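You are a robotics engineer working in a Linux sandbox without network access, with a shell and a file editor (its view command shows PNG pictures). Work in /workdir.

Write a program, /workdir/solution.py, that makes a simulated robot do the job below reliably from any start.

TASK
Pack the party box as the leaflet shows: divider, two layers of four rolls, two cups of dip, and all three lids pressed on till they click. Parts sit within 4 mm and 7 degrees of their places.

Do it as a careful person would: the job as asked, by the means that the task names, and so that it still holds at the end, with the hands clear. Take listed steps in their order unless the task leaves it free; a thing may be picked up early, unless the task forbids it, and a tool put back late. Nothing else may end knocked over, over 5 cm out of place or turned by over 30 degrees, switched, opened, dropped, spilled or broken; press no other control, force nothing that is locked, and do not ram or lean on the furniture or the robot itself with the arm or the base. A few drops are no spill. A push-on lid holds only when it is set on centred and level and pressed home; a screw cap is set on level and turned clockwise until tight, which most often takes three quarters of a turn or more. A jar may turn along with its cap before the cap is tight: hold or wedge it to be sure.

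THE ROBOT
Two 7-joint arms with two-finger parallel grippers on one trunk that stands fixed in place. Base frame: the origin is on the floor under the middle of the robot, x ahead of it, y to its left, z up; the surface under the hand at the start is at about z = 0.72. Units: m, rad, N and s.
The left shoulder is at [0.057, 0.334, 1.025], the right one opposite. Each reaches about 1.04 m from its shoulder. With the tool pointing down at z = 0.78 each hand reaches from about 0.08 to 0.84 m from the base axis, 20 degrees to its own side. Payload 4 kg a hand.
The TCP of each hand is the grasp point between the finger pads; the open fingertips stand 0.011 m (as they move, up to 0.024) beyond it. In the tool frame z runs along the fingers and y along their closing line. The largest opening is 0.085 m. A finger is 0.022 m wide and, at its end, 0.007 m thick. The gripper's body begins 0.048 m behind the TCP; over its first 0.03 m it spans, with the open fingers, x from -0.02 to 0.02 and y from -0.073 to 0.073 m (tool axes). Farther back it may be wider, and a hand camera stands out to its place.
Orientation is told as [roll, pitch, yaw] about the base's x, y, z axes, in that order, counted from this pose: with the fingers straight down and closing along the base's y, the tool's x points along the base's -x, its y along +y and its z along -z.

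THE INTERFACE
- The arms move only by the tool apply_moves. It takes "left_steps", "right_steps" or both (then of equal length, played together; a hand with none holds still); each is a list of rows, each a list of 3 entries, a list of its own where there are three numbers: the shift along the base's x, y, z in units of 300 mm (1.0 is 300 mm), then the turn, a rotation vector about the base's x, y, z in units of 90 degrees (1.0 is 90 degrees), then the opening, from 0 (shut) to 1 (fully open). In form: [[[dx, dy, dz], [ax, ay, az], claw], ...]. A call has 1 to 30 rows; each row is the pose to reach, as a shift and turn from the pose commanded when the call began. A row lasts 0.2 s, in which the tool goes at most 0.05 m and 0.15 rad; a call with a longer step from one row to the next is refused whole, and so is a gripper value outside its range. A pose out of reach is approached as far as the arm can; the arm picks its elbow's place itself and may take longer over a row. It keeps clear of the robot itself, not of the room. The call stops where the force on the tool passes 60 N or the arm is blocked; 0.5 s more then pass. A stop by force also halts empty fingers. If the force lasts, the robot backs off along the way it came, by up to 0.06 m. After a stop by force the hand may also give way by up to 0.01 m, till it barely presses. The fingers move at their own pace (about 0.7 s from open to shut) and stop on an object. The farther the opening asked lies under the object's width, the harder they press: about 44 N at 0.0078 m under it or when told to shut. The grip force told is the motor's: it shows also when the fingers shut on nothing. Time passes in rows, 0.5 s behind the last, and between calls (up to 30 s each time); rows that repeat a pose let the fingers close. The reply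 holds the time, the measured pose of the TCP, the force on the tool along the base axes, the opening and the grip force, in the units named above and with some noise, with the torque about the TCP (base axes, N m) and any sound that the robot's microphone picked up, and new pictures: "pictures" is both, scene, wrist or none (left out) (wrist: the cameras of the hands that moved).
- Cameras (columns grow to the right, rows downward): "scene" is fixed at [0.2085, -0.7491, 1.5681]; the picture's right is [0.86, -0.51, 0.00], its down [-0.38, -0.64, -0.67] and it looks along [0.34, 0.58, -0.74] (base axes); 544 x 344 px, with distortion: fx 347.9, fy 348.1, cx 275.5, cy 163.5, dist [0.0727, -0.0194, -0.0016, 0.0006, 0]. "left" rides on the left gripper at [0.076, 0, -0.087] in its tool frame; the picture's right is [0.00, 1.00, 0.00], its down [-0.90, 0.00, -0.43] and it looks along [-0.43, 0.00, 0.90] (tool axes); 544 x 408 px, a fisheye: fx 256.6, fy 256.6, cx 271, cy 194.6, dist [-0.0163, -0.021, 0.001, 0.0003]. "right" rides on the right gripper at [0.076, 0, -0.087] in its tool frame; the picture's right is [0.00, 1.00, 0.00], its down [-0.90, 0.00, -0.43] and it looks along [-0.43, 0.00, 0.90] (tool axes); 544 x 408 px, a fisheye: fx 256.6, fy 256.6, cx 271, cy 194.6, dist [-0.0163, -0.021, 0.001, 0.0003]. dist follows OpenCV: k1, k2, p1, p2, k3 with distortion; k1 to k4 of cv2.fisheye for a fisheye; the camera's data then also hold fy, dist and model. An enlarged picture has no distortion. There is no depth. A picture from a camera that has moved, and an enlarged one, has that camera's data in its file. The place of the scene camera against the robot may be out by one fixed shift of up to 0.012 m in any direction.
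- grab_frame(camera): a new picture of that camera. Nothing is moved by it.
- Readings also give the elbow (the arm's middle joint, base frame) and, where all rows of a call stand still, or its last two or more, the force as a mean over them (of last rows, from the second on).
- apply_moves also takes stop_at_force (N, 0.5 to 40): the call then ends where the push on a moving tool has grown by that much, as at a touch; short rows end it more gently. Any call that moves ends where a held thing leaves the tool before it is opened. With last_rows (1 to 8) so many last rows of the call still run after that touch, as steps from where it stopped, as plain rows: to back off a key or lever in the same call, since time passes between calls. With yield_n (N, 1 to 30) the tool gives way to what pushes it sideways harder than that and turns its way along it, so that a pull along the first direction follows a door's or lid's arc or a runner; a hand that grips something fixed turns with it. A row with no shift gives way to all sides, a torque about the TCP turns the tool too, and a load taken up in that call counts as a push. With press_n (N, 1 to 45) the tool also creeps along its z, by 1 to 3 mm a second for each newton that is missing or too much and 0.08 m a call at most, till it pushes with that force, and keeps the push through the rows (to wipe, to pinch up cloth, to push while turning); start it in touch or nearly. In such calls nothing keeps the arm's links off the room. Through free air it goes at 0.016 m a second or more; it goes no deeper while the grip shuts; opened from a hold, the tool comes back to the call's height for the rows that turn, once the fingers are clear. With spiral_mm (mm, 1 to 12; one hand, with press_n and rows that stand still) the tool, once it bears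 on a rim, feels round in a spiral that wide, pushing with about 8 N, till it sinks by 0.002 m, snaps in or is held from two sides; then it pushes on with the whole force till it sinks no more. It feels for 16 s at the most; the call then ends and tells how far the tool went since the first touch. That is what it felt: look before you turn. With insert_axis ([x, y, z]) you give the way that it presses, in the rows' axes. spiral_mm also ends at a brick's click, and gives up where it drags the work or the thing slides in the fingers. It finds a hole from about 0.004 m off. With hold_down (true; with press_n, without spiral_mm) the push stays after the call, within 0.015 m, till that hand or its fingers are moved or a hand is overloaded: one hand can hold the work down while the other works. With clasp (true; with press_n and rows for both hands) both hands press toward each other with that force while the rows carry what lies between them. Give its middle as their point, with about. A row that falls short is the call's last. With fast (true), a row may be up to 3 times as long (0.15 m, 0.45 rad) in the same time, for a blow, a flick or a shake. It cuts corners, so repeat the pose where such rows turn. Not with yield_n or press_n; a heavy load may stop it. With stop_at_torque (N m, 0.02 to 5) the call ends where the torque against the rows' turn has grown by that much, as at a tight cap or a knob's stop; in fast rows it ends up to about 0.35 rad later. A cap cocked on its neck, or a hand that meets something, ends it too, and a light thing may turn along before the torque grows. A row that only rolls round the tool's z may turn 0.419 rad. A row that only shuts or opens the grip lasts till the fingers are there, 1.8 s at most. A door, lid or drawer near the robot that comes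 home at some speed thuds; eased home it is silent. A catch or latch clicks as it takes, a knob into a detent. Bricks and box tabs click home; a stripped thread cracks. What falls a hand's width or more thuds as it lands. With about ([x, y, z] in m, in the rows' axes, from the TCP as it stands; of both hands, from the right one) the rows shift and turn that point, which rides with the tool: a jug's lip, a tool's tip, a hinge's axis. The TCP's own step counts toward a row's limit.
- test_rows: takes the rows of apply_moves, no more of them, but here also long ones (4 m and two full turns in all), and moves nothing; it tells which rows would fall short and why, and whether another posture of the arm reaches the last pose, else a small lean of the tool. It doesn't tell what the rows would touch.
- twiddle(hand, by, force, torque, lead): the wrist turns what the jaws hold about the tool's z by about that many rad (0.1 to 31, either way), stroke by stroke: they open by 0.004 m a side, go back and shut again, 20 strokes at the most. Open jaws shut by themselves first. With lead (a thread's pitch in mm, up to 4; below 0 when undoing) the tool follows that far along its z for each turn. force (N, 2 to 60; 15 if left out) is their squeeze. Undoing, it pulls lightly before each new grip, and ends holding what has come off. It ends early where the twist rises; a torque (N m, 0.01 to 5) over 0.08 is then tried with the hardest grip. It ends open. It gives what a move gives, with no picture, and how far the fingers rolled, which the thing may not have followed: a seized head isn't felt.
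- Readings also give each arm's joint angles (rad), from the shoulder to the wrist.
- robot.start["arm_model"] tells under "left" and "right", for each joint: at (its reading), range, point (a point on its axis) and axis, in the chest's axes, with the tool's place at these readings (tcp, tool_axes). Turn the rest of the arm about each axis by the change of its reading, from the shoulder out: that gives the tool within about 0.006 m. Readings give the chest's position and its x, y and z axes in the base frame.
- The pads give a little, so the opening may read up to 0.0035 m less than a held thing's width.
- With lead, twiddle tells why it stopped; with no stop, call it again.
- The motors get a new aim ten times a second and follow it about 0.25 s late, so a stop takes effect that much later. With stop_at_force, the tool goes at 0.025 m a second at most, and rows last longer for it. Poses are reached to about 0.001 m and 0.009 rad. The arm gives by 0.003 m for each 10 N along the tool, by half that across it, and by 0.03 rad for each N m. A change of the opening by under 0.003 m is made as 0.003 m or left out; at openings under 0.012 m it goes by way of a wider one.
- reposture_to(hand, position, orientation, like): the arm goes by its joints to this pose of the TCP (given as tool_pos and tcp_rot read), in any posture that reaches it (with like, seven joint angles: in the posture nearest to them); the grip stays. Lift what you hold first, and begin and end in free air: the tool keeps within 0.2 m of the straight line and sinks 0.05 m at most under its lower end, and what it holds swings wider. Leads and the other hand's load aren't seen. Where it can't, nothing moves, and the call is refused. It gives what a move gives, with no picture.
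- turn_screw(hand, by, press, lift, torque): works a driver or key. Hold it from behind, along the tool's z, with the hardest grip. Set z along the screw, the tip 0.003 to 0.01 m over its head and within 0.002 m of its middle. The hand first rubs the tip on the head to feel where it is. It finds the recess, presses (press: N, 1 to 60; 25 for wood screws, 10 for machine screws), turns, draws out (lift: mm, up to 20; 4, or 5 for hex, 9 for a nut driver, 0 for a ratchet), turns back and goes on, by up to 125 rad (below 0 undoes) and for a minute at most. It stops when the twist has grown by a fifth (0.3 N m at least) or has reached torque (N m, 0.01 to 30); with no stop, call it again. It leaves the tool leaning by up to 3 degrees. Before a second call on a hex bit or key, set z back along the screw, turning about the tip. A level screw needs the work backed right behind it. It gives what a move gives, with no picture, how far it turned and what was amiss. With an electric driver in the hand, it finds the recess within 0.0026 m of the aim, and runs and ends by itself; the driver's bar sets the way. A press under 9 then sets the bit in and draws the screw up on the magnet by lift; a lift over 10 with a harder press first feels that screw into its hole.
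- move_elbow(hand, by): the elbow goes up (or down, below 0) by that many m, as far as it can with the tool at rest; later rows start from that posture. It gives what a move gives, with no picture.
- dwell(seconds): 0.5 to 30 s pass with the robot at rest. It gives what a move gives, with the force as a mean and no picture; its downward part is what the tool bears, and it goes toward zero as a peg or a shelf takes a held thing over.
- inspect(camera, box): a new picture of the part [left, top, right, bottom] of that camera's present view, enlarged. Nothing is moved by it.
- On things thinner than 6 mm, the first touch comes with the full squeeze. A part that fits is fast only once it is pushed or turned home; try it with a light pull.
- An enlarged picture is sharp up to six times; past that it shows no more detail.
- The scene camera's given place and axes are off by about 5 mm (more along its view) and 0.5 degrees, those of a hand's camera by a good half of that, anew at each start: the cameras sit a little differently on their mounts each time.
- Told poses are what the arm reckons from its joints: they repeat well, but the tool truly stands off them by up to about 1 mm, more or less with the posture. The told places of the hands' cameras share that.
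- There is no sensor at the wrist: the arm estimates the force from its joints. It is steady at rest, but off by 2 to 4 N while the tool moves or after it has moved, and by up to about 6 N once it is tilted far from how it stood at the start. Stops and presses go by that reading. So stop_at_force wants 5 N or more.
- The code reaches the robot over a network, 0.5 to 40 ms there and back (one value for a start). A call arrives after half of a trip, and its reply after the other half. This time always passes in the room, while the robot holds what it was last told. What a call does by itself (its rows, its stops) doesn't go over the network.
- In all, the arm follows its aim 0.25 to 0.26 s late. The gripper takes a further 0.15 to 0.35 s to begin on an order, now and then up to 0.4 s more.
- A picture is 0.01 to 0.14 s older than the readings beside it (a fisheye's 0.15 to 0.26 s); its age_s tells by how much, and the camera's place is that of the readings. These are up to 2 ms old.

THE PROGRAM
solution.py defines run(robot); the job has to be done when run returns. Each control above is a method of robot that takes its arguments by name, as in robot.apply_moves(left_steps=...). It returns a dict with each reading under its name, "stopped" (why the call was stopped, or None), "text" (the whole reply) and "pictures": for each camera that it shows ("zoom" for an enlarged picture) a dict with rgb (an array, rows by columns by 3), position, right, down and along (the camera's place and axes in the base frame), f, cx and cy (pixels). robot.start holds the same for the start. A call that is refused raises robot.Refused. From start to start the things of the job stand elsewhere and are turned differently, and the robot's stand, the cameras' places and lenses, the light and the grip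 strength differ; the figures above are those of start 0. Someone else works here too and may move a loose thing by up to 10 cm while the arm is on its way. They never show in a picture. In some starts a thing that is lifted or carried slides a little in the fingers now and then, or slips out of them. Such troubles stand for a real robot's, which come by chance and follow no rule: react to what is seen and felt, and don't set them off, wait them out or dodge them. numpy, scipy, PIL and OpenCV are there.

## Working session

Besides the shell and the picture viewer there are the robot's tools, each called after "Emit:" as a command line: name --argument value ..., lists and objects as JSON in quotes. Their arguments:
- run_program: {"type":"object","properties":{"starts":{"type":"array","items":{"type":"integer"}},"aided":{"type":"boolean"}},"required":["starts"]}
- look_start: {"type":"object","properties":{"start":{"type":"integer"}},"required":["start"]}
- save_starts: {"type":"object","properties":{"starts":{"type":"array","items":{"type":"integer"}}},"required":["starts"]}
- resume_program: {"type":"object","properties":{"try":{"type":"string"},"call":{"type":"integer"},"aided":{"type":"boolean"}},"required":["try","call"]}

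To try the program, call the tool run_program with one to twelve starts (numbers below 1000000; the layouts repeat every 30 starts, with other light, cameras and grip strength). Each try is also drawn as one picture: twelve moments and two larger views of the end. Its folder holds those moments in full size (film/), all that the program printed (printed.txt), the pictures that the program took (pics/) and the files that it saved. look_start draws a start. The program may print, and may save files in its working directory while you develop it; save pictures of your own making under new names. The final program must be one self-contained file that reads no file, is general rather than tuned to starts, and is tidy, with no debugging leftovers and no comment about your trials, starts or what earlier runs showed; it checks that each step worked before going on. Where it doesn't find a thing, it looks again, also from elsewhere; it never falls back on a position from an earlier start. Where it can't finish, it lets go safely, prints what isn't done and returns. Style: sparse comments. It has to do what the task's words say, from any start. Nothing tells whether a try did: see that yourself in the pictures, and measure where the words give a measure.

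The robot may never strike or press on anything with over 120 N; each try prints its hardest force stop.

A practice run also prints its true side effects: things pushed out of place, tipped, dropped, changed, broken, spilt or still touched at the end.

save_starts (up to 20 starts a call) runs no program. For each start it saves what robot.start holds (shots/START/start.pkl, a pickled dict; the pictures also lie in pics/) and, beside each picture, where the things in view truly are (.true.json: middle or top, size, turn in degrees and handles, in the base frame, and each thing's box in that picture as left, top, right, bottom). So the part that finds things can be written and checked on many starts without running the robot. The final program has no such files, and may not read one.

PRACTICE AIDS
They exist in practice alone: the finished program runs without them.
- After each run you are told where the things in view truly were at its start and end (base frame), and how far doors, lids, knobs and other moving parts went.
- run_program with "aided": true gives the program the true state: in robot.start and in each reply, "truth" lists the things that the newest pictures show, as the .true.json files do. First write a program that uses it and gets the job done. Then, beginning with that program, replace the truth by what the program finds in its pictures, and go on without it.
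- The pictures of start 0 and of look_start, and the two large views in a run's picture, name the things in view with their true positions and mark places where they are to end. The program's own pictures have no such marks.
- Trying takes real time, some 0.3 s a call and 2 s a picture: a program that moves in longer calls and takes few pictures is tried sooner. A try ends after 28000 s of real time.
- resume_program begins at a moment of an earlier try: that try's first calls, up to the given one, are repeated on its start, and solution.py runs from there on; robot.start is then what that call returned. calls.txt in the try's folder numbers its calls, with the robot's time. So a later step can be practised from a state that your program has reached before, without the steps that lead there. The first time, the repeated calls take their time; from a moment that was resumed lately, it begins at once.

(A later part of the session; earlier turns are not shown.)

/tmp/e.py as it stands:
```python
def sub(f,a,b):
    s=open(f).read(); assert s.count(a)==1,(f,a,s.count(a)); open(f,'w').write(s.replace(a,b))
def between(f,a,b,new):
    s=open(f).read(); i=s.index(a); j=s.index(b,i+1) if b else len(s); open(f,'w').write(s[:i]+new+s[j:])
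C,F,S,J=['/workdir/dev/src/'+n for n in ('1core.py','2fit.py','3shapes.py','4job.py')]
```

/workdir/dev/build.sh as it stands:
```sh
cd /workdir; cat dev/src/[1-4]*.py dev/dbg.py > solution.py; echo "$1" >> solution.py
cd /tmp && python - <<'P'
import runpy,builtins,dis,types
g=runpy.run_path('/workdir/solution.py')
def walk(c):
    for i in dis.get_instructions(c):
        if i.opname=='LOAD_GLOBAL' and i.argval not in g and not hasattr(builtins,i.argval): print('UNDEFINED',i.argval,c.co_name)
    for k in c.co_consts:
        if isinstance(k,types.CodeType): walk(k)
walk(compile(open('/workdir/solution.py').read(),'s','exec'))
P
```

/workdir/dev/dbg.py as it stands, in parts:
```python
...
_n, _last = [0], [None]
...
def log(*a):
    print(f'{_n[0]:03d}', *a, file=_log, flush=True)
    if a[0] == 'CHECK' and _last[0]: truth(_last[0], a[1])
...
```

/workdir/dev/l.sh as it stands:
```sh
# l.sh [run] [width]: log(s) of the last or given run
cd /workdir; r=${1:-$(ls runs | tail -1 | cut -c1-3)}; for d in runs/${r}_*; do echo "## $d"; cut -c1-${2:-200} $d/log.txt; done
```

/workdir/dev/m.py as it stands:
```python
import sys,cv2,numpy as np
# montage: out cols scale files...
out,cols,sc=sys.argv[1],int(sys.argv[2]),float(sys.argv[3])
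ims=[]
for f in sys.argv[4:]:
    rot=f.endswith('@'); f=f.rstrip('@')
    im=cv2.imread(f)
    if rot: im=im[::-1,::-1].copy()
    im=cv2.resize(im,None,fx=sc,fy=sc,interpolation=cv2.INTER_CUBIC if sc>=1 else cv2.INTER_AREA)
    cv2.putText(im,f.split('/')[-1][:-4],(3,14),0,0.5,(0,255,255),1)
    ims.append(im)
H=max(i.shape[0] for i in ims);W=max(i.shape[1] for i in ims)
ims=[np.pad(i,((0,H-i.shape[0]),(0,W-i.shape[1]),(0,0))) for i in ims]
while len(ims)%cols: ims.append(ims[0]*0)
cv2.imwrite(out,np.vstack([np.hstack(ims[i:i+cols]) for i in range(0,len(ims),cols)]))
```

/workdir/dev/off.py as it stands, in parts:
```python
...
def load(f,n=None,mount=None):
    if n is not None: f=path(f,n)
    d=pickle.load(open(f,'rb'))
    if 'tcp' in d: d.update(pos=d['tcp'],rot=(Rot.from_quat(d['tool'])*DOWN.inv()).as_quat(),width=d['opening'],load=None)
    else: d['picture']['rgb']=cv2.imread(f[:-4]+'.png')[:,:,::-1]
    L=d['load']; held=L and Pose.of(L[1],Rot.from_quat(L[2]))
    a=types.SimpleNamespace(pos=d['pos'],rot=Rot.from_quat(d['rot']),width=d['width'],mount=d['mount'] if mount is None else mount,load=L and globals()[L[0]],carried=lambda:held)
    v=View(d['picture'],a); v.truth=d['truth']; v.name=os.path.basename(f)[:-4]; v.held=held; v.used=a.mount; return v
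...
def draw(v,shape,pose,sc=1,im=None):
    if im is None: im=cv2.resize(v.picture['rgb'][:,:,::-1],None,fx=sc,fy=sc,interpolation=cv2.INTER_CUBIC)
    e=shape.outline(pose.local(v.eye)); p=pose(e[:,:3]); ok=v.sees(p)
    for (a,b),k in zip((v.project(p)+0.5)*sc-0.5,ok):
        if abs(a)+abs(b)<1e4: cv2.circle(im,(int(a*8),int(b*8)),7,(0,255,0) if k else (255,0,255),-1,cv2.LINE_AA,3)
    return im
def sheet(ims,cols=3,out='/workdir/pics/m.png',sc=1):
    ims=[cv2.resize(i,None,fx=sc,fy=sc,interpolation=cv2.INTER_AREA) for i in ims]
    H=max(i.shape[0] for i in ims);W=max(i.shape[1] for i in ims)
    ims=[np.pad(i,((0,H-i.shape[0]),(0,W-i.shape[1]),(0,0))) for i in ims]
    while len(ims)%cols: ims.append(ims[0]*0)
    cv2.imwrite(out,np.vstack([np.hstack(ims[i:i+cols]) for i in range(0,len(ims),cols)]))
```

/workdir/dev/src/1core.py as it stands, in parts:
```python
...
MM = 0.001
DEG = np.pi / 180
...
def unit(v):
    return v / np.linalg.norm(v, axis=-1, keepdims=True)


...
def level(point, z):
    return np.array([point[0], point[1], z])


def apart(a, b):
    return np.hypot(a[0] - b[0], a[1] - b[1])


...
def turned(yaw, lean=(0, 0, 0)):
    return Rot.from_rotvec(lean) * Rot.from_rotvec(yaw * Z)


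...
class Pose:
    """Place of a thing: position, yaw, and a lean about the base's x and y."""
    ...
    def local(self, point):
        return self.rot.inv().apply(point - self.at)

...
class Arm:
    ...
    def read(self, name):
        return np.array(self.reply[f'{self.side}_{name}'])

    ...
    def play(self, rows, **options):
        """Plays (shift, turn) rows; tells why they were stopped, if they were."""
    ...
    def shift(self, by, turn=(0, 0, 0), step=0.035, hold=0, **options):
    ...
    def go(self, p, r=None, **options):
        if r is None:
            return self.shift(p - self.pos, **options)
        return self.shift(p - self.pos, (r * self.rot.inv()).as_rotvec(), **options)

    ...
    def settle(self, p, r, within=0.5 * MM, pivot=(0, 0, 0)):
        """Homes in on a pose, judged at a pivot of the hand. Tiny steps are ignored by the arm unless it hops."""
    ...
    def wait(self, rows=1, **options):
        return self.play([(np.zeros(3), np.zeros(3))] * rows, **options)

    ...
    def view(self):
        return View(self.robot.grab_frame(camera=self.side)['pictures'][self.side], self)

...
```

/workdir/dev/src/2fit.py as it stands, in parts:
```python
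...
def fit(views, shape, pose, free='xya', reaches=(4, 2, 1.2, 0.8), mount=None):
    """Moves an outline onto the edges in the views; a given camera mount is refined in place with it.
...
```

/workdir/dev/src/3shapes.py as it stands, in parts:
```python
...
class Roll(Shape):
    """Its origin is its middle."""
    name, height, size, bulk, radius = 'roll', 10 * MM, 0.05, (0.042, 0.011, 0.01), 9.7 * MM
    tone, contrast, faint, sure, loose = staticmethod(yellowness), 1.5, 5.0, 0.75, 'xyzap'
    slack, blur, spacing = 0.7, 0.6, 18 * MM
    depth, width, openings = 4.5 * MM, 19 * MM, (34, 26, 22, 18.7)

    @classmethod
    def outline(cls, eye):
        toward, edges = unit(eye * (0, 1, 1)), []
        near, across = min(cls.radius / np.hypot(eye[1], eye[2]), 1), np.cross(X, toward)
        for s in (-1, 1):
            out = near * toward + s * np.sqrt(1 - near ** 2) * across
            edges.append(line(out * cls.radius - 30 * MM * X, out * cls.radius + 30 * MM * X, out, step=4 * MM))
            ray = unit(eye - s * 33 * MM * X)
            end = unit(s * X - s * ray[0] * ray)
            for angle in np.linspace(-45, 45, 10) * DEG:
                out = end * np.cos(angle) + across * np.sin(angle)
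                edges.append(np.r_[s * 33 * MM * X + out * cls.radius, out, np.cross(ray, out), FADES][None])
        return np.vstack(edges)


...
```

Emit:
resume_program --try "029_start0" --call 150

```text
start 0: the program ran to its end; ended at 307 s after 74 calls; force stops 0; side effects: pb roll6 broken; picture: runs/031_start0/film.png
truly, at the start (base frame, m): party box middle [0.577, -0.145, 0.751], turned -84.0 degrees; divider middle [0.505, -0.537, 0.751], turned -90.0 degrees; fluted liner middle [0.668, -0.345, 0.737], turned -90.0 degrees; fried party roll middle [0.667, 0.275, 0.734], turned 0.0 degrees; fried party roll middle [0.667, 0.22, 0.734], turned 0.0 degrees; fried party roll middle [0.667, 0.165, 0.734], turned 0.0 degrees; fried party roll middle [0.667, 0.11, 0.734], turned 0.0 degrees; fluted liner middle [0.668, -0.495, 0.737], turned -90.0 degrees; fried party roll middle [0.56, 0.275, 0.734], turned 0.0 degrees; fried party roll middle [0.56, 0.22, 0.734], turned 0.0 degrees; fried party roll middle [0.56, 0.165, 0.734], turned 0.0 degrees; fried party roll middle [0.56, 0.11, 0.734], turned 0.0 degrees; dip cup middle [0.468, 0.269, 0.742], turned -90.0 degrees; dip cup middle [0.468, 0.196, 0.742], turned -90.0 degrees; cup lid middle [0.468, 0.123, 0.728], turned -90.0 degrees; cup lid middle [0.468, 0.05, 0.728], turned -90.0 degrees
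truly, at the end (base frame, m): party box middle [0.578, -0.145, 0.751], turned -83.0 degrees; divider middle [0.582, -0.179, 0.751], turned -83.0 degrees; fluted liner middle [0.574, -0.11, 0.737], turned -84.0 degrees; fried party roll middle [0.667, 0.275, 0.734], turned 0.0 degrees; fried party roll middle [0.667, 0.22, 0.734], turned 0.0 degrees; fried party roll middle [0.667, 0.165, 0.734], turned 0.0 degrees; fried party roll middle [0.588, -0.124, 0.741], turned 6.0 degrees; fluted liner middle [0.668, -0.495, 0.737], turned -90.0 degrees; fried party roll middle [0.56, 0.275, 0.734], turned 0.0 degrees; fried party roll middle [0.56, 0.22, 0.734], turned 0.0 degrees; fried party roll middle [0.56, 0.166, 0.734], turned 0.0 degrees; fried party roll middle [0.575, -0.156, 0.736], turned 5.0 degrees; dip cup middle [0.468, 0.269, 0.742], turned -90.0 degrees; dip cup middle [0.468, 0.196, 0.742], turned -90.0 degrees; cup lid middle [0.468, 0.123, 0.728], turned -90.0 degrees; cup lid middle [0.468, 0.05, 0.728], turned -90.0 degrees
```

```bash
cd /workdir; bash dev/l.sh "" 400
```

```text
## runs/031_start0
000 26:25.5/0.0 19.2:19.2/1.0
000 34:34.0/0.1 26:26.0/0.1 19.2:19.5/1.0
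000 24:24.5/0.1 34:34.5/0.1 26:26.5/0.1 19.2:18.7/0.1
000 34:33.5/0.1 26:25.5/0.1 18.7:18.7/0.0
000 24:23.5/0.1 34:33.5/0.2 26:25.5/0.2 18.7:18.7/0.2
000 34:33.5/0.1 23:22.7/0.1 18.7:18.7/0.0
000 34:33.5/0.1 26:25.5/0.0 22:21.5/0.1 18.7:18.7/0.2
000 24:23.5/0.0 34:33.5/0.0 26:25.5/0.1 22:21.5/0.1 18.7:18.7/0.2
000 34:33.5/0.0 26:25.5/0.0 21.5:21.5/0.1 18.7:18.7/0.0
000 34:33.5/0.0 26:25.5/0.0 21:20.8/0.0 18.7:17.5/0.0
000 34:33.5/0.1 26:25.5/0.1 18.2:17.5/0.0
000 34:33.5/0.1 26:25.5/0.0 17.7:17.5/0.1
000 34:33.5/0.0 18.7:18.7/0.0
000 34:33.5/0.0 26:25.5/0.1 17.2:16.8/0.1
000 34:33.5/0.1 26:25.5/0.2 16.7:16.8/0.0
000 34:33.5/0.0 26:25.5/0.1 16.2:16.0/0.0
000 34:34.0/0.1 26:26.0/0.1 15.7:16.0/0.6
000 34:34.0/0.0 26:26.0/0.0 22:22.0/0.0 19.5:18.7/0.1
000 34:34.0/0.0 26:26.0/0.2 20.5:20.8/0.1 17.3:16.8/0.1
000 34:34.0/0.2 26:26.0/0.1 20:20.0/0.0 17:16.8/0.0
000 34:34.0/0.1 26:26.0/0.0 19.5:20.0/0.1 19:20.0/0.0 18.5:20.0/0.0 18:16.8/0.0
```

```bash
cd /workdir; cat > dev/x_gr.py <<'P'
import time
def run(robot):
    a=Arm(robot,'left'); r=a.rot; a.opening=.034
    rolls=[(559.3,221.2),(559.3,276),(666.2,166.4),(666.3,221.3),(666.3,276.3)]
    def poll(n):
        out=[]
        for i in range(n):
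            o=robot.test_rows(left_steps=[[[0,0,0],[0,0,0],.3]])
            if 'left_gripper_width' not in o: o=robot.grab_frame(camera='left')
            out.append((o['left_gripper_width']*1e3,o['left_gripper_force'])); time.sleep(.08)
        a.reply=o
        return ' '.join(f'{w:.1f}/{f:.0f}' for w,f in out)
    def g(w,n=0,move=0):
        t=a.reply['clock']; a.opening=w*MM; a.play([(np.zeros(3),Z*move)]); s=f"{w}:{a.width*1e3:.1f}/{a.squeeze:.1f}({a.reply['clock']-t:.2f})"
        return s+(' ['+poll(n)+']' if n else '')
    def nxt():
        a.opening=.034; a.shift(.04*Z); x,y=rolls.pop(0); p=np.array([x,y,753.8])*MM
        a.go(p+.04*Z,r); a.go(p,r,step=.01); a.settle(p,r); log('next',a.pos)
    log(g(26),g(22),g(18.7,8,.003)); log(g(18.7),g(18.7)); nxt()
    log(g(26),g(19.2,5),g(34),g(26),g(19.2,5),g(24,5),g(34),g(26),g(19.2,8,.003)); log(g(19.2),g(19.2)); nxt()
    for i in range(6):
        log(g(34),g(26),g(19.2,0,.003*(-1)**i),g(19.2))
    for i in range(6):
        log(g(34),g(26),g(18.7,0,.003*(-1)**i),g(18.7))
P
bash dev/build.sh "$(cat dev/x_gr.py)"
```

```text
(no output)
```

Emit:
resume_program --try "029_start0" --call 150

```text
start 0: the program crashed; ended at 229 s after 5 calls; force stops 0; side effects: pb roll6 broken; picture: runs/032_start0/film.png
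truly, at the start (base frame, m): party box middle [0.577, -0.145, 0.751], turned -84.0 degrees; divider middle [0.505, -0.537, 0.751], turned -90.0 degrees; fluted liner middle [0.668, -0.345, 0.737], turned -90.0 degrees; fried party roll middle [0.667, 0.275, 0.734], turned 0.0 degrees; fried party roll middle [0.667, 0.22, 0.734], turned 0.0 degrees; fried party roll middle [0.667, 0.165, 0.734], turned 0.0 degrees; fried party roll middle [0.667, 0.11, 0.734], turned 0.0 degrees; fluted liner middle [0.668, -0.495, 0.737], turned -90.0 degrees; fried party roll middle [0.56, 0.275, 0.734], turned 0.0 degrees; fried party roll middle [0.56, 0.22, 0.734], turned 0.0 degrees; fried party roll middle [0.56, 0.165, 0.734], turned 0.0 degrees; fried party roll middle [0.56, 0.11, 0.734], turned 0.0 degrees; dip cup middle [0.468, 0.269, 0.742], turned -90.0 degrees; dip cup middle [0.468, 0.196, 0.742], turned -90.0 degrees; cup lid middle [0.468, 0.123, 0.728], turned -90.0 degrees; cup lid middle [0.468, 0.05, 0.728], turned -90.0 degrees
truly, at the end (base frame, m): party box middle [0.578, -0.145, 0.751], turned -83.0 degrees; divider middle [0.582, -0.179, 0.751], turned -83.0 degrees; fluted liner middle [0.574, -0.11, 0.737], turned -84.0 degrees; fried party roll middle [0.667, 0.275, 0.734], turned 0.0 degrees; fried party roll middle [0.667, 0.22, 0.734], turned 0.0 degrees; fried party roll middle [0.667, 0.165, 0.734], turned 0.0 degrees; fried party roll middle [0.588, -0.124, 0.741], turned 6.0 degrees; fluted liner middle [0.668, -0.495, 0.737], turned -90.0 degrees; fried party roll middle [0.56, 0.275, 0.734], turned 0.0 degrees; fried party roll middle [0.56, 0.22, 0.734], turned 0.0 degrees; fried party roll middle [0.56, 0.166, 0.734], turned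 0.0 degrees; fried party roll middle [0.575, -0.156, 0.736], turned 5.0 degrees; dip cup middle [0.468, 0.269, 0.742], turned -90.0 degrees; dip cup middle [0.468, 0.196, 0.742], turned -90.0 degrees; cup lid middle [0.468, 0.123, 0.728], turned -90.0 degrees; cup lid middle [0.468, 0.05, 0.728], turned -90.0 degrees
Traceback (most recent call last):
  File "solution.py", line 1198, in run
    log(g(26),g(22),g(18.7,8,.003)); log(g(18.7),g(18.7)); nxt()
                    ~^^^^^^^^^^^^^
  File "solution.py", line 1194, in g
    return s+(' ['+poll(n)+']' if n else '')
                   ~~~~^^^
  File "solution.py", line 1189, in poll
    out.append((o['left_gripper_width']*1e3,o['left_gripper_force'])); time.sleep(.08)
                ~^^^^^^^^^^^^^^^^^^^^^^
KeyError: 'left_gripper_width'
```

```bash
cd /workdir; bash dev/l.sh "" 700
```

```text
## runs/032_start0
```

```bash
cd /workdir; cat > dev/x_gr.py <<'P'
def run(robot):
    a=Arm(robot,'left'); r=a.rot; a.opening=.034; sg=[1]
    rolls=[(559.3,221.2),(559.3,276),(666.2,166.4),(666.3,221.3),(666.3,276.3)]
    def g(w,move=0):
        sg[0]*=-1; t=a.reply['clock']; a.opening=w*MM; a.play([(np.zeros(3),Z*move*sg[0])]); return f"{w}:{a.width*1e3:.1f}/{a.squeeze:.1f}({a.reply['clock']-t:.2f})"
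    def nxt():
        a.opening=.034; a.shift(.04*Z); x,y=rolls.pop(0); p=np.array([x,y,753.8])*MM
        a.go(p+.04*Z,r); a.go(p,r,step=.01); a.settle(p,r); log('next',a.pos)
    m=.012
    log(g(26),g(22),g(18.7,m),g(18.7),g(18.7)); nxt()
    for w in (20.5,20,19.6,19.2,19.2,19.2,19.2,19.2,18.7,18.7,18.7,18.7,18.2,18.2,18.2,18.2,17.7,17.7,17.2,17.2):
        log(g(34),g(26),g(w,m),g(w))
        if a.width<.0145 or (a.width<.0193 and a.squeeze<.4):
            if not rolls: break
            nxt()
P
bash dev/build.sh "$(cat dev/x_gr.py)"
```

```text
(no output)
```

Emit:
resume_program --try "029_start0" --call 150

```text
start 0: the program ran to its end; ended at 334 s after 106 calls; force stops 0; side effects: pb roll2 broken; pb roll4 broken; pb roll5 broken; pb roll6 broken; pb roll1 is still touched; picture: runs/033_start0/film.png
truly, at the start (base frame, m): party box middle [0.577, -0.145, 0.751], turned -84.0 degrees; divider middle [0.505, -0.537, 0.751], turned -90.0 degrees; fluted liner middle [0.668, -0.345, 0.737], turned -90.0 degrees; fried party roll middle [0.667, 0.275, 0.734], turned 0.0 degrees; fried party roll middle [0.667, 0.22, 0.734], turned 0.0 degrees; fried party roll middle [0.667, 0.165, 0.734], turned 0.0 degrees; fried party roll middle [0.667, 0.11, 0.734], turned 0.0 degrees; fluted liner middle [0.668, -0.495, 0.737], turned -90.0 degrees; fried party roll middle [0.56, 0.275, 0.734], turned 0.0 degrees; fried party roll middle [0.56, 0.22, 0.734], turned 0.0 degrees; fried party roll middle [0.56, 0.165, 0.734], turned 0.0 degrees; fried party roll middle [0.56, 0.11, 0.734], turned 0.0 degrees; dip cup middle [0.468, 0.269, 0.742], turned -90.0 degrees; dip cup middle [0.468, 0.196, 0.742], turned -90.0 degrees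; cup lid middle [0.468, 0.123, 0.728], turned -90.0 degrees; cup lid middle [0.468, 0.05, 0.728], turned -90.0 degrees
truly, at the end (base frame, m): party box middle [0.578, -0.145, 0.751], turned -83.0 degrees; divider middle [0.582, -0.179, 0.751], turned -83.0 degrees; fluted liner middle [0.574, -0.11, 0.737], turned -84.0 degrees; fried party roll middle [0.667, 0.275, 0.734], turned 0.0 degrees; fried party roll middle [0.667, 0.22, 0.734], turned 4.0 degrees; fried party roll middle [0.667, 0.166, 0.734], turned 3.0 degrees; fried party roll middle [0.588, -0.124, 0.741], turned 6.0 degrees; fluted liner middle [0.668, -0.495, 0.737], turned -90.0 degrees; fried party roll middle [0.56, 0.275, 0.734], turned 3.0 degrees; fried party roll middle [0.56, 0.22, 0.734], turned 5.0 degrees; fried party roll middle [0.56, 0.166, 0.734], turned -1.0 degrees; fried party roll middle [0.575, -0.156, 0.736], turned 5.0 degrees; dip cup middle [0.468, 0.269, 0.742], turned -90.0 degrees; dip cup middle [0.468, 0.196, 0.742], turned -90.0 degrees; cup lid middle [0.468, 0.123, 0.728], turned -90.0 degrees; cup lid middle [0.468, 0.05, 0.728], turned -90.0 degrees
```

```bash
cd /workdir; bash dev/l.sh "" 700
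```

```text
## runs/033_start0
000 26:25.5/0.0(1.10) 22:21.5/0.1(1.20) 18.7:12.5/15.6(1.20) 18.7:18.5/0.1(0.80) 18.7:18.5/0.1(0.70)
000 next [0.5596 0.2209 0.7543]
000 34:34.5/0.1(0.70) 26:26.5/0.0(1.10) 20.5:20.8/0.3(1.20) 20.5:20.8/0.4(0.80)
000 34:33.5/0.0(0.90) 26:25.5/0.0(1.10) 20:20.0/1.0(1.20) 20:20.0/0.6(0.80)
000 34:33.5/0.0(1.10) 26:25.5/0.0(1.10) 19.6:20.0/0.5(1.20) 19.6:20.0/0.8(0.70)
000 34:34.0/0.0(1.20) 26:26.0/0.1(1.10) 19.2:19.2/1.5(1.20) 19.2:19.2/1.2(0.70)
000 34:34.0/0.2(1.20) 26:26.0/0.0(1.10) 19.2:19.5/1.0(1.20) 19.2:19.5/0.7(0.70)
000 34:34.5/0.0(1.20) 26:26.5/0.1(0.90) 19.2:14.7/0.0(1.20) 19.2:18.7/0.0(0.50)
000 next [0.5593 0.2756 0.754 ]
000 34:34.0/0.0(0.80) 26:26.0/0.1(0.90) 19.2:19.2/0.9(1.20) 19.2:19.2/1.2(0.70)
000 34:34.0/0.1(1.20) 26:26.0/0.1(1.10) 19.2:19.5/0.8(1.20) 19.2:19.5/0.7(0.70)
000 34:34.5/0.1(1.10) 26:26.5/0.1(1.00) 18.7:18.7/1.5(1.20) 18.7:19.2/2.0(0.70)
000 34:33.5/0.0(1.10) 26:25.5/0.1(1.20) 18.7:12.5/16.1(1.20) 18.7:18.5/0.1(0.80)
000 next [0.666  0.1668 0.7541]
000 34:34.5/0.0(0.70) 26:26.5/0.0(1.20) 18.7:18.7/1.8(1.20) 18.7:18.7/1.4(0.70)
000 34:33.5/0.0(1.30) 26:25.5/0.1(1.00) 18.7:19.2/1.8(1.20) 18.7:19.2/1.1(0.70)
000 34:34.0/0.2(1.10) 26:26.0/0.0(1.20) 18.2:18.7/2.3(1.20) 18.2:18.7/2.0(0.70)
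000 34:34.5/0.1(1.30) 26:26.5/0.0(1.20) 18.2:12.5/14.7(1.30) 18.2:18.0/0.1(0.60)
000 next [0.6663 0.2212 0.7537]
000 34:34.0/0.1(0.70) 26:26.0/0.2(1.20) 18.2:18.7/2.2(1.20) 18.2:18.7/1.7(0.70)
000 34:34.5/0.1(1.10) 26:26.5/0.1(1.20) 18.2:17.5/4.2(1.20) 18.2:17.5/4.3(0.70)
000 34:34.0/0.0(1.10) 26:26.0/0.0(1.20) 17.7:16.5/6.4(1.20) 17.7:27.5/0.0(0.60)
000 34:34.0/0.1(1.20) 26:26.0/0.1(1.10) 17.7:17.3/3.6(1.20) 17.7:17.3/3.5(0.70)
000 34:33.5/0.1(1.20) 26:25.5/0.0(0.90) 17.2:17.5/2.6(1.20) 17.2:17.5/2.6(0.70)
000 34:34.5/0.1(1.20) 26:26.5/0.1(1.10) 17.2:18.0/1.2(1.20) 17.2:18.0/1.9(1.20)
```

```bash
cd /workdir; cat > dev/x_gr.py <<'P'
def run(robot):
    a=Arm(robot,'left'); r=a.rot; a.opening=.034; rng=np.random.default_rng(0)
    rolls=[(559.3,221.2),(559.3,276),(666.2,166.4),(666.3,221.3),(666.3,276.3)]
    def g(w):
        a.opening=w*MM; a.wait(); return f"{a.width*1e3:.1f}/{a.squeeze:.1f}"
    def nxt():
        a.opening=.034; a.shift(.04*Z); x,y=rolls.pop(0); p=np.array([x,y,753.8])*MM
        a.go(p+.04*Z,r); a.go(p,r,step=.01); a.settle(p,r)
    for w,n in ((20.2,25),(20,40),(19.8,40),(19.6,40),(19.4,30)):
        out=[]
        for i in range(n):
            g(rng.uniform(24.5,28)); out.append(g(w))
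            if a.width<.0165 or (a.width<.0199 and a.squeeze<.3):
                out.append('CRUSH')
                if not rolls: log(w,*out); return
                nxt()
        log(w,*out)
P
bash dev/build.sh "$(cat dev/x_gr.py)"
```

```text
(no output)
```

Emit:
resume_program --try "029_start0" --call 150

```text
start 0: the program ran to its end; ended at 613 s after 355 calls; force stops 0; side effects: pb roll1 broken; pb roll2 broken; pb roll4 broken; pb roll6 broken; pb roll0 is still touched; picture: runs/034_start0/film.png
truly, at the start (base frame, m): party box middle [0.577, -0.145, 0.751], turned -84.0 degrees; divider middle [0.505, -0.537, 0.751], turned -90.0 degrees; fluted liner middle [0.668, -0.345, 0.737], turned -90.0 degrees; fried party roll middle [0.667, 0.275, 0.734], turned 0.0 degrees; fried party roll middle [0.667, 0.22, 0.734], turned 0.0 degrees; fried party roll middle [0.667, 0.165, 0.734], turned 0.0 degrees; fried party roll middle [0.667, 0.11, 0.734], turned 0.0 degrees; fluted liner middle [0.668, -0.495, 0.737], turned -90.0 degrees; fried party roll middle [0.56, 0.275, 0.734], turned 0.0 degrees; fried party roll middle [0.56, 0.22, 0.734], turned 0.0 degrees; fried party roll middle [0.56, 0.165, 0.734], turned 0.0 degrees; fried party roll middle [0.56, 0.11, 0.734], turned 0.0 degrees; dip cup middle [0.468, 0.269, 0.742], turned -90.0 degrees; dip cup middle [0.468, 0.196, 0.742], turned -90.0 degrees; cup lid middle [0.468, 0.123, 0.728], turned -90.0 degrees; cup lid middle [0.468, 0.05, 0.728], turned -90.0 degrees
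truly, at the end (base frame, m): party box middle [0.578, -0.145, 0.751], turned -83.0 degrees; divider middle [0.582, -0.179, 0.751], turned -83.0 degrees; fluted liner middle [0.574, -0.11, 0.737], turned -84.0 degrees; fried party roll middle [0.667, 0.275, 0.734], turned 0.0 degrees; fried party roll middle [0.667, 0.22, 0.734], turned 0.0 degrees; fried party roll middle [0.666, 0.182, 0.732], turned 0.0 degrees; fried party roll middle [0.588, -0.124, 0.741], turned 6.0 degrees; fluted liner middle [0.668, -0.495, 0.737], turned -90.0 degrees; fried party roll middle [0.559, 0.275, 0.734], turned 0.0 degrees; fried party roll middle [0.559, 0.221, 0.734], turned 0.0 degrees; fried party roll middle [0.56, 0.165, 0.734], turned 0.0 degrees; fried party roll middle [0.575, -0.156, 0.736], turned 5.0 degrees; dip cup middle [0.468, 0.269, 0.742], turned -90.0 degrees; dip cup middle [0.468, 0.196, 0.742], turned -90.0 degrees; cup lid middle [0.468, 0.123, 0.728], turned -90.0 degrees; cup lid middle [0.468, 0.05, 0.728], turned -90.0 degrees
```

```bash
cd /workdir; bash dev/l.sh "" 700
```

```text
## runs/034_start0
000 20.2 20.0/0.3 20.0/0.8 20.5/0.9 20.5/0.7 20.5/0.0 20.5/0.4 20.5/0.3 20.8/0.3 20.8/0.0 20.8/0.1 20.0/0.2 20.0/0.4 20.5/0.7 20.5/0.0 20.5/0.3 20.5/0.6 20.5/0.4 20.8/0.5 20.8/0.7 20.8/0.1 20.0/0.4 20.0/0.4 20.0/0.0 20.5/0.7 20.5/0.6
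000 20 20.5/0.8 20.5/0.8 19.5/0.4 20.0/0.6 20.0/0.7 20.0/0.9 20.5/0.3 20.5/0.3 20.5/0.1 20.5/0.8 20.5/0.6 20.0/0.4 20.0/0.9 20.0/0.4 20.0/0.4 20.5/0.4 20.5/0.2 20.5/0.3 20.5/0.0 20.5/0.5 20.0/0.7 20.0/0.5 20.0/0.5 20.0/0.2 20.5/0.3 20.5/0.2 20.5/0.3 20.5/0.0 20.5/0.2 20.0/0.9 20.0/0.7 20.0/0.4 20.0/0.4 20.5/0.7 20.5/0.1 20.5/0.7 20.5/0.7 20.5/0.2 20.0/0.6 20.0/0.1
000 19.8 20.0/0.4 19.5/0.1 CRUSH 19.5/1.0 20.0/0.9 20.0/0.8 20.0/0.5 20.5/0.2 20.5/0.3 20.5/0.4 19.5/0.2 CRUSH 20.0/1.6 20.0/0.9 20.0/0.1 20.0/1.0 20.5/0.3 20.5/0.6 20.5/0.2 19.5/0.6 20.0/0.4 20.0/0.7 20.0/0.5 20.0/0.1 20.5/0.5 20.5/0.3 19.5/0.8 20.0/0.7 20.0/0.7 20.0/0.4 20.0/0.4 20.5/0.7 20.5/0.4 20.5/0.2 19.5/0.5 20.0/0.3 20.0/0.9 20.0/0.9 20.0/0.1 20.5/0.4 20.5/0.7 20.5/0.4
000 19.6 19.5/0.8 20.0/0.4 20.0/0.2 20.0/0.7 20.0/0.6 20.5/0.1 19.5/1.0 19.5/0.9 20.0/0.7 20.0/0.6 20.0/0.4 18.5/2.8 20.5/0.6 19.5/1.0 19.5/0.5 20.0/0.6 20.0/0.3 18.5/2.8 20.5/0.3 19.5/0.9 19.5/0.4 20.0/0.5 20.0/0.0 18.5/1.6 19.5/0.9 19.5/0.6 20.0/0.4 20.0/0.7 20.0/0.6 18.5/2.6 20.0/0.5 20.5/0.7 19.5/0.9 19.5/1.0 20.0/0.3 20.0/0.9 20.0/0.8 18.5/2.1 20.5/0.7 19.5/1.2
000 19.4 19.5/0.9 19.2/0.0 CRUSH 19.5/0.6 19.5/1.0 16.0/25.5 CRUSH 19.5/1.1 19.5/0.8 18.5/2.3 19.2/1.0 19.5/1.7 19.5/0.4 18.5/2.1 19.5/0.4 19.5/0.9 20.0/1.0 18.0/2.3 19.2/1.0 19.5/0.9 19.5/0.8 15.2/22.6 CRUSH 19.5/1.1 19.5/0.1 CRUSH
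```

```bash
cd /workdir; cat > dev/x_gr.py <<'P'
def run(robot):
    a=Arm(robot,'left'); r=a.rot; a.opening=.034; rng=np.random.default_rng(0)
    rolls=[(559.3,166.3),(559.3,221.2),(559.3,276),(666.2,166.4),(666.3,221.3),(666.3,276.3)]
    def g(w):
        a.opening=w*MM; a.wait(); return f"{a.width*1e3:.1f}/{a.squeeze:.1f}"
    a.shift(.04*Z)
    for (x,y),(mode,w,off) in zip(rolls,(('W',19.3,0),('W',19.3,1.0),('W',18.5,0),('D',20.1,0),('W',19.3,1.8),('W',17.5,0))):
        c=Pose((x*MM,y*MM,.734),np.pi); out=[]
        for i in range(8):
            p=level(c.at,.7538)
            if mode=='W': g(26); s=g(w)
            else: g(28); s=''
            a.go(p+.03*Z,r,hold=3); v=a.view(); c=fit([v],Roll,c,'xya'); r=turned(c.yaw); p=level(c.at,.7538)+off*MM*Y*(-1)**i
            a.go(p+.016*Z,r); a.settle(p+.016*Z,r,.3*MM); st=a.go(p,r,step=.002,stop_at_force=9,hold=2)
            if mode=='D': g(w)
            s+=f">{a.width*1e3:.1f}/{a.squeeze:.1f} F{a.read('wrist_force')[2]:.1f} dz{(a.pos[2]-p[2])*1e3:.1f}"+(' STOP' if st else '')
            s1=a.go(p+.06*Z,step=.02); s2=a.shift(-.14*Y); s3=a.shift(.14*Y,hold=2); a.view()
            t=min((t for t in _last[0] if 'roll' in t['name']),key=lambda t:apart(t['centre'],p))
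            s+=f" z{(t['centre'][2]-.794)*1e3:.0f} t{t['tilt']} {a.squeeze:.1f}"+(' LEFT' if s1 or s2 or s3 else '')
            a.go(level(c.at,.756),r,step=.01); g(26); a.shift(.03*Z); out.append(s)
        log(mode,w,off,' | '.join(out)); a.shift(.03*Z)
P
bash dev/build.sh "$(cat dev/x_gr.py)"
```

```text
(no output)
```

Emit:
resume_program --try "029_start0" --call 150 --aided true

```text
start 0: the program ran to its end; ended at 1098 s after 784 calls; force stops 0; side effects: pb roll4 broken; pb roll5 broken; picture: runs/035_start0/film.png
truly, at the start (base frame, m): party box middle [0.577, -0.145, 0.751], turned -84.0 degrees; divider middle [0.505, -0.537, 0.751], turned -90.0 degrees; fluted liner middle [0.668, -0.345, 0.737], turned -90.0 degrees; fried party roll middle [0.667, 0.275, 0.734], turned 0.0 degrees; fried party roll middle [0.667, 0.22, 0.734], turned 0.0 degrees; fried party roll middle [0.667, 0.165, 0.734], turned 0.0 degrees; fried party roll middle [0.667, 0.11, 0.734], turned 0.0 degrees; fluted liner middle [0.668, -0.495, 0.737], turned -90.0 degrees; fried party roll middle [0.56, 0.275, 0.734], turned 0.0 degrees; fried party roll middle [0.56, 0.22, 0.734], turned 0.0 degrees; fried party roll middle [0.56, 0.165, 0.734], turned 0.0 degrees; fried party roll middle [0.56, 0.11, 0.734], turned 0.0 degrees; dip cup middle [0.468, 0.269, 0.742], turned -90.0 degrees; dip cup middle [0.468, 0.196, 0.742], turned -90.0 degrees; cup lid middle [0.468, 0.123, 0.728], turned -90.0 degrees; cup lid middle [0.468, 0.05, 0.728], turned -90.0 degrees
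truly, at the end (base frame, m): party box middle [0.578, -0.145, 0.751], turned -83.0 degrees; divider middle [0.582, -0.179, 0.751], turned -83.0 degrees; fluted liner middle [0.574, -0.11, 0.737], turned -84.0 degrees; fried party roll middle [0.668, 0.278, 0.734], turned 0.0 degrees; fried party roll middle [0.67, 0.225, 0.733], turned -2.0 degrees; fried party roll middle [0.667, 0.184, 0.734], turned 0.0 degrees; fried party roll middle [0.588, -0.124, 0.741], turned 6.0 degrees; fluted liner middle [0.668, -0.495, 0.737], turned -90.0 degrees; fried party roll middle [0.562, 0.29, 0.731], turned -1.0 degrees; fried party roll middle [0.56, 0.212, 0.731], turned -3.0 degrees; fried party roll middle [0.558, 0.177, 0.733], turned -2.0 degrees; fried party roll middle [0.575, -0.156, 0.736], turned 5.0 degrees; dip cup middle [0.469, 0.27, 0.742], turned -90.0 degrees; dip cup middle [0.469, 0.197, 0.742], turned -90.0 degrees; cup lid middle [0.468, 0.124, 0.728], turned -90.0 degrees; cup lid middle [0.468, 0.051, 0.728], turned -90.0 degrees
```

```bash
cd /workdir; bash dev/l.sh "" 700
```

```text
## runs/035_start0
016 W 19.3 0 18.7/0.1>19.2/2.4 F4.9 dz3.9 z-60 t36 0.0 | 18.7/0.1>18.7/0.1 F0.9 dz9.1 STOP z-61 t35 0.0 | 18.7/0.0>19.5/2.7 F4.9 dz2.7 z-61 t35 0.0 | 19.2/0.1>19.5/2.0 F4.6 dz3.5 z-61 t35 0.1 | 19.2/0.0>19.2/0.2 F1.8 dz1.9 z-61 t2 0.0 | 19.2/0.1>20.0/2.9 F4.5 dz2.8 z-61 t35 0.1 | 19.5/0.0>19.5/0.8 F2.2 dz1.8 z-61 t2 0.1 | 19.5/0.1>20.0/1.1 F3.3 dz1.9 z-61 t2 0.0
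032 W 19.3 1.0 18.7/0.1>18.7/0.4 F2.2 dz5.9 STOP z-60 t0 0.1 | 18.7/0.1>19.2/1.4 F-1.7 dz2.9 STOP z-2 t36 0.7 | 19.2/0.0>19.2/0.6 F-0.5 dz6.9 STOP z-60 t0 0.0 | 19.2/0.0>20.0/2.8 F4.9 dz1.7 z-3 t2 1.2 | 19.5/0.1>20.0/2.4 F4.5 dz3.4 z-60 t36 0.0 | 19.5/0.1>19.5/4.5 F2.6 dz0.8 z-63 t105 0.0 LEFT | 19.2/0.1>19.2/0.0 F1.6 dz7.8 STOP z-63 t105 0.0 | 19.2/0.0>19.2/0.1 F2.1 dz7.9 STOP z-63 t105 0.2
048 W 18.5 0 18.5/0.1>18.5/1.3 F2.5 dz5.1 STOP z-60 t36 0.1 | 18.5/0.0>18.5/0.1 F1.5 dz10.1 STOP z-61 t70 0.2 | 18.5/0.0>18.5/0.4 F2.5 dz7.8 STOP z-62 t39 0.1 | 18.5/0.1>18.7/0.2 F-0.9 dz8.3 STOP z-62 t70 0.1 | 18.7/0.1>18.7/0.8 F1.7 dz8.0 STOP z-63 t70 0.1 | 18.7/0.0>18.7/0.0 F0.6 dz6.6 STOP z-63 t70 0.1 | 18.7/0.1>19.2/1.6 F0.8 dz2.1 z-63 t70 0.1 | 18.7/0.2>19.2/1.7 F6.6 dz2.5 z-63 t70 0.1
064 D 20.1 0 >20.0/0.5 F-1.0 dz0.0 z0 t1 0.7 | >20.5/0.7 F-0.9 dz-0.4 z-1 t0 0.3 | >20.5/0.6 F-1.6 dz-0.3 z0 t4 0.9 | >20.5/0.2 F-1.2 dz-0.1 z-1 t0 0.9 | >20.5/0.4 F0.0 dz0.2 z-1 t2 0.7 | >20.5/0.2 F0.3 dz-0.1 z-2 t0 0.3 | >20.8/0.1 F-0.8 dz0.1 z-1 t0 0.3 | >20.8/0.4 F-0.5 dz0.5 z-1 t1 0.3
080 W 19.3 1.8 19.5/0.0>20.0/1.7 F6.3 dz5.0 z-60 t36 0.0 | 18.7/0.0>19.2/2.2 F2.2 dz2.7 z-6 t38 1.2 | 18.7/0.0>19.2/0.5 F2.5 dz8.6 STOP z-60 t36 0.1 | 19.2/0.1>19.2/0.6 F2.5 dz7.7 STOP z-60 t0 0.1 | 19.2/0.0>19.2/0.1 F1.7 dz9.6 STOP z-60 t0 0.1 | 19.2/0.1>19.2/0.7 F3.0 dz8.0 STOP z-60 t0 0.1 | 19.2/0.1>19.2/0.2 F1.7 dz9.5 STOP z-61 t0 0.1 | 19.2/0.0>19.2/0.4 F2.3 dz7.8 STOP z-61 t0 0.0
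096 W 17.5 0 17.3/0.1>18.5/3.8 F6.3 dz3.9 z-8 t1 1.9 | 17.5/0.1>18.5/2.5 F6.1 dz4.5 z-60 t0 0.1 | 16.8/0.0>17.5/2.5 F4.5 dz3.5 z-9 t69 1.7 | 17.5/0.2>18.0/2.9 F4.0 dz3.9 z-60 t36 0.1 | 17.5/0.0>17.5/0.5 F1.0 dz5.1 STOP z-60 t36 0.1 | 17.5/0.0>17.5/0.4 F2.0 dz9.6 STOP z-60 t36 0.2 | 17.5/0.0>17.5/0.9 F2.6 dz5.4 STOP z-60 t36 0.1 | 17.5/0.0>18.5/2.1 F3.4 dz3.7 z-60 t71 0.1
```

```bash
cd /workdir; cat > /tmp/a.py <<'P'
exec(open('/workdir/dev/off.py').read())
class HR(Roll):
    tone=staticmethod(yellow_share)
ims=[]
for d in ('029_start14','029_start3','029_start0'):
  for f in sorted(glob.glob(f'runs/{d}/*_examine.pkl')):
    dd=pickle.load(open(f,'rb'))
    if not dd['load'] or dd['load'][0]!='Roll': continue
    v=load(f); e=v.held
    def s(p): return f"{np.round(e.local(p.at)/MM,1)} {np.round((e.rot.inv()*p.rot).as_rotvec()[1:]/DEG,1)} {p.score:.2f}"
    a=fit([v],Roll,e,'xya',(3,2,1.2)); b=fit([v],HR,e,'xya',(3,2,1.2)); c=fit([v],HR,e,'xyzap',(3,2,1.2))
    print(d[4:],v.name,s(a),'|',s(b),'|',s(c))
    if len(ims)<3 and len(ims)==('029_start14','029_start3','029_start0').index(d): ims.append(draw(v,Roll,e,3)[150:900,600:1050])
sheet(ims,3)
P
python /tmp/a.py
```

```text
start14 041r_examine [0.9 1.5 0. ] [-0.   0.5] 0.69 | [ 0.8 -0.5  0. ] [-0.  -0.6] 0.65 | [ 11.    0.6 -16.8] [-12.2  -0. ] 1.00
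start14 046r_examine [0.4 0.5 0. ] [0.  0.7] 0.68 | [0.5 0.2 0. ] [0.  0.2] 0.65 | [  4.8  -0.2 -10.2] [-8.9  0. ] 1.00
start14 051r_examine [ 0.6 -0.9 -0. ] [-0.  -0.6] 0.65 | [ 0.7 -1.  -0. ] [ 0.  -0.6] 0.62 | [ 10.9   0.1 -17.6] [-13.5  -0.2] 1.00
start14 056r_examine [ 0.6 -0.4 -0. ] [-0.  -0.4] 0.68 | [ 0.7 -0.5 -0. ] [-0.  -0.3] 0.63 | [  7.6   0.5 -13.4] [-10.5   0.1] 1.00
start14 072r_examine [0.4 1.3 0. ] [0.  0.5] 0.67 | [0.5 1.2 0. ] [0.  0.5] 0.63 | [  9.2   0.  -15.7] [-11.5  -0.1] 1.00
start14 077r_examine [-0.3  1.   0. ] [-0.  -0.2] 0.60 | [ 0.3  0.8 -0. ] [-0.  -0.1] 0.66 | [  6.7   0.2 -12.9] [-10.1  -0.1] 1.00
start14 082l_examine [-0.4  0.3 -0. ] [ 0.  -0.1] 0.61 | [ 0.3  0.1 -0. ] [-0.  -0.2] 0.58 | [  6.1  -0.8 -13.2] [-9.7  0.1] 1.00
start14 087l_examine [ 0.4  0.4 -0. ] [ 0. -0.] 0.59 | [ 0.6  0.2 -0. ] [0.  0.1] 0.67 | [  9.2  -1.3 -16. ] [-12.7   0.7] 1.00
start3 030r_examine [ 0.2 -0.3  0. ] [ 0.  -0.4] 0.66 | [ 0.5  0.8 -0. ] [-0.  -0.3] 0.67 | [  6.9   0.2 -12.6] [-13.8  -0.2] 0.94
start3 035r_examine [-0.2  1.2 -0. ] [-0.  -0.7] 0.71 | [ 0.2  1.  -0. ] [-0.  -0.5] 0.72 | [ 5.2  0.6 -9.7] [-10.2  -0.6] 0.90
start3 040r_examine [-0.1 -1.1  0. ] [-0.  -0.4] 0.68 | [ 0.3  0.1 -0. ] [-0.  -0.4] 0.62 | [  8.8  -0.6 -14.6] [-13.8  -0.4] 0.87
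start3 045r_examine [0.5 0.6 0. ] [ 0. -0.] 0.71 | [0.8 0.1 0. ] [ 0.  -0.3] 0.71 | [ 4.6 -0.1 -9. ] [-10.8  -0.3] 0.93
start0 030r_examine [ 0.7  2.1 -0. ] [-0.   0.8] 0.67 | [ 0.8 -0.8 -0. ] [-0.  -1.3] 0.61 | [ 19.8   0.9 -25.1] [-14.6   0.2] 1.00
start0 037l_examine [ 0.4 -0.3  0. ] [-0.   0.9] 0.63 | [ 0.5 -0.3  0. ] [0. 1.] 0.67 | [  9.1  -1.3 -12.8] [-7.5  0.5] 1.00
start0 045l_examine [0.  0.8 0. ] [-0.   0.7] 0.62 | [0.1 0.7 0. ] [-0.   0.6] 0.67 | [  9.9  -0.3 -14. ] [-7.6  0.5] 1.00
start0 055l_examine [ 0.2 -0.1 -0. ] [0.  0.2] 0.63 | [ 0.1 -0.1 -0. ] [-0.  -0.3] 0.72 | [  6.2   0.3 -10.5] [-7.4  0.5] 1.00
start0 076l_examine [ 0.1 -0.4 -0. ] [0.  0.9] 0.71 | [ 0.2 -0.5 -0. ] [0.  1.4] 0.65 | [ 13.7  -1.3 -18.3] [-8.2  0.6] 1.00
```

View /workdir/pics/m.png

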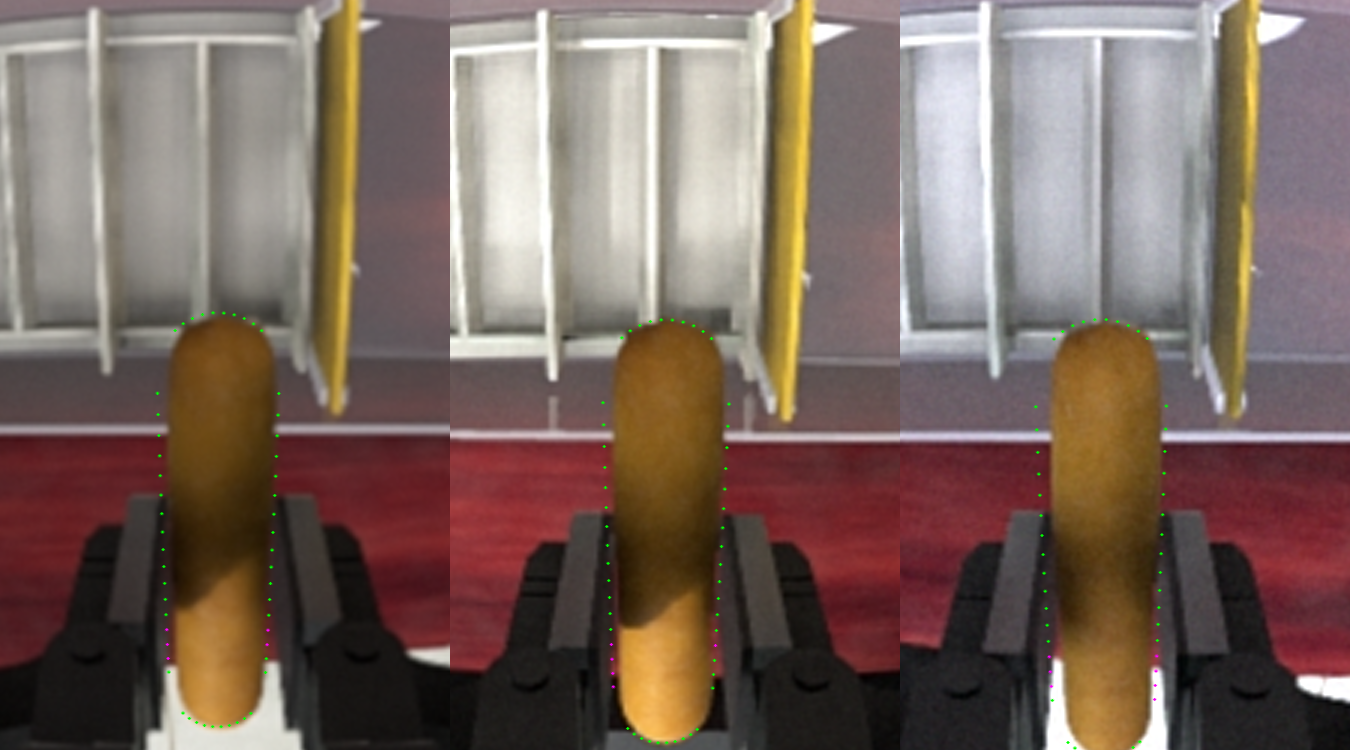

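```bash
cd /workdir; python - <<'P'
exec(open('/tmp/e.py').read())
s=open(S).read()
s=s.replace("ray = unit(eye - s * 33 * MM * X)","ray = unit(eye - s * cls.straight * X)").replace("np.r_[s * 33 * MM * X + out","np.r_[s * cls.straight * X + out")
s=s.replace("    name, height, size, bulk, radius = 'roll', 10 * MM, 0.05, (0.042, 0.011, 0.01), 9.7 * MM\n","    name, height, size, bulk = 'roll', 10 * MM, 0.05, (0.042, 0.011, 0.01)\n    radius, straight = 8.7 * MM, 33.5 * MM\n")
open(S,'w').write(s)
P
cat > /tmp/a.py <<'P'
exec(open('/workdir/dev/off.py').read())
held=[];near=[]
for d in ('029_start14','029_start3','029_start0'):
  for f in sorted(glob.glob(f'runs/{d}/*_examine.pkl')):
    dd=pickle.load(open(f,'rb'))
    if dd['load'] and dd['load'][0]=='Roll': held.append(load(f))
for r,L in ((8.5,33.5),(8.7,33.5),(8.9,33.5),(8.7,33),(8.7,34),(8.5,34)):
  for tone in (yellowness,yellow_share):
    Roll.radius,Roll.straight,Roll.tone=r*MM,L*MM,staticmethod(tone); o=[]
    for v in held[::2]:
        e=v.held; p=fit([v],Roll,e,'xyzap',(3,2,1.2)); q=fit([v],Roll,e,'xya',(3,2,1.2))
        o.append(np.r_[e.local(p.at)/MM,(e.rot.inv()*p.rot).as_rotvec()[1]/DEG,e.local(q.at)[:2]/MM,q.score])
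    print(r,L,tone.__name__,np.round(np.mean(o,0),2),np.round(np.std(o,0),2))
P
python /tmp/a.py
```

```text
8.5 33.5 yellowness [-0.46  0.05  1.   -0.45  0.03  0.03  0.97] [0.67 0.55 1.13 1.16 0.37 0.58 0.03]
8.5 33.5 yellow_share [-0.42 -0.01  0.94 -0.16 -0.05 -0.    0.95] [0.59 0.56 0.93 0.37 0.3  0.56 0.07]
8.7 33.5 yellowness [ 0.22  0.06 -0.23 -0.9   0.13  0.07  0.98] [0.74 0.56 1.32 1.47 0.27 0.6  0.04]
8.7 33.5 yellow_share [ 0.19 -0.02 -0.17 -0.5   0.07 -0.03  0.97] [0.61 0.57 0.92 0.43 0.28 0.59 0.04]
8.9 33.5 yellowness [ 1.14  0.08 -2.01 -2.03  0.19  0.13  0.95] [0.91 0.57 1.76 2.12 0.26 0.64 0.06]
8.9 33.5 yellow_share [ 1.28 -0.03 -2.33 -2.06  0.19 -0.02  0.96] [0.95 0.57 1.66 2.13 0.29 0.65 0.05]
8.7 33 yellowness [-0.4   0.07  0.52 -1.34 -0.15  0.07  0.9 ] [0.81 0.55 1.54 1.79 0.52 0.61 0.06]
8.7 33 yellow_share [-0.1  -0.02 -0.14 -1.8  -0.28 -0.04  0.95] [0.84 0.56 1.54 1.92 0.31 0.58 0.08]
8.7 34 yellowness [ 0.87  0.05 -1.07 -0.59  0.29  0.08  0.97] [0.71 0.57 1.2  1.28 0.31 0.6  0.04]
8.7 34 yellow_share [ 0.9  -0.02 -1.1  -0.26  0.38 -0.02  0.98] [0.62 0.57 0.93 0.39 0.3  0.62 0.05]
8.5 34 yellowness [0.12 0.04 0.34 0.06 0.28 0.04 0.98] [0.47 0.56 0.59 0.42 0.26 0.57 0.03]
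8.5 34 yellow_share [ 0.28 -0.    0.    0.06  0.24  0.    0.98] [0.61 0.56 0.96 0.38 0.28 0.57 0.03]
```

```bash
cd /workdir; python - <<'P'
exec(open('/tmp/e.py').read())
sub(S,"radius, straight = 8.7 * MM, 33.5 * MM","radius, straight = 8.55 * MM, 33.8 * MM")
sub(S,"staticmethod(yellowness), 1.5, 5.0, 0.75, 'xyzap'","staticmethod(yellowness), 1.5, 5.0, 0.75, 'xya'")
P
d=runs/029_start14; python dev/m.py pics/m.png 3 0.75 $d/112*.png $d/113*.png $d/115*.png $d/117*.png $d/119*.png $d/121*.png
```

```text
(no output)
```

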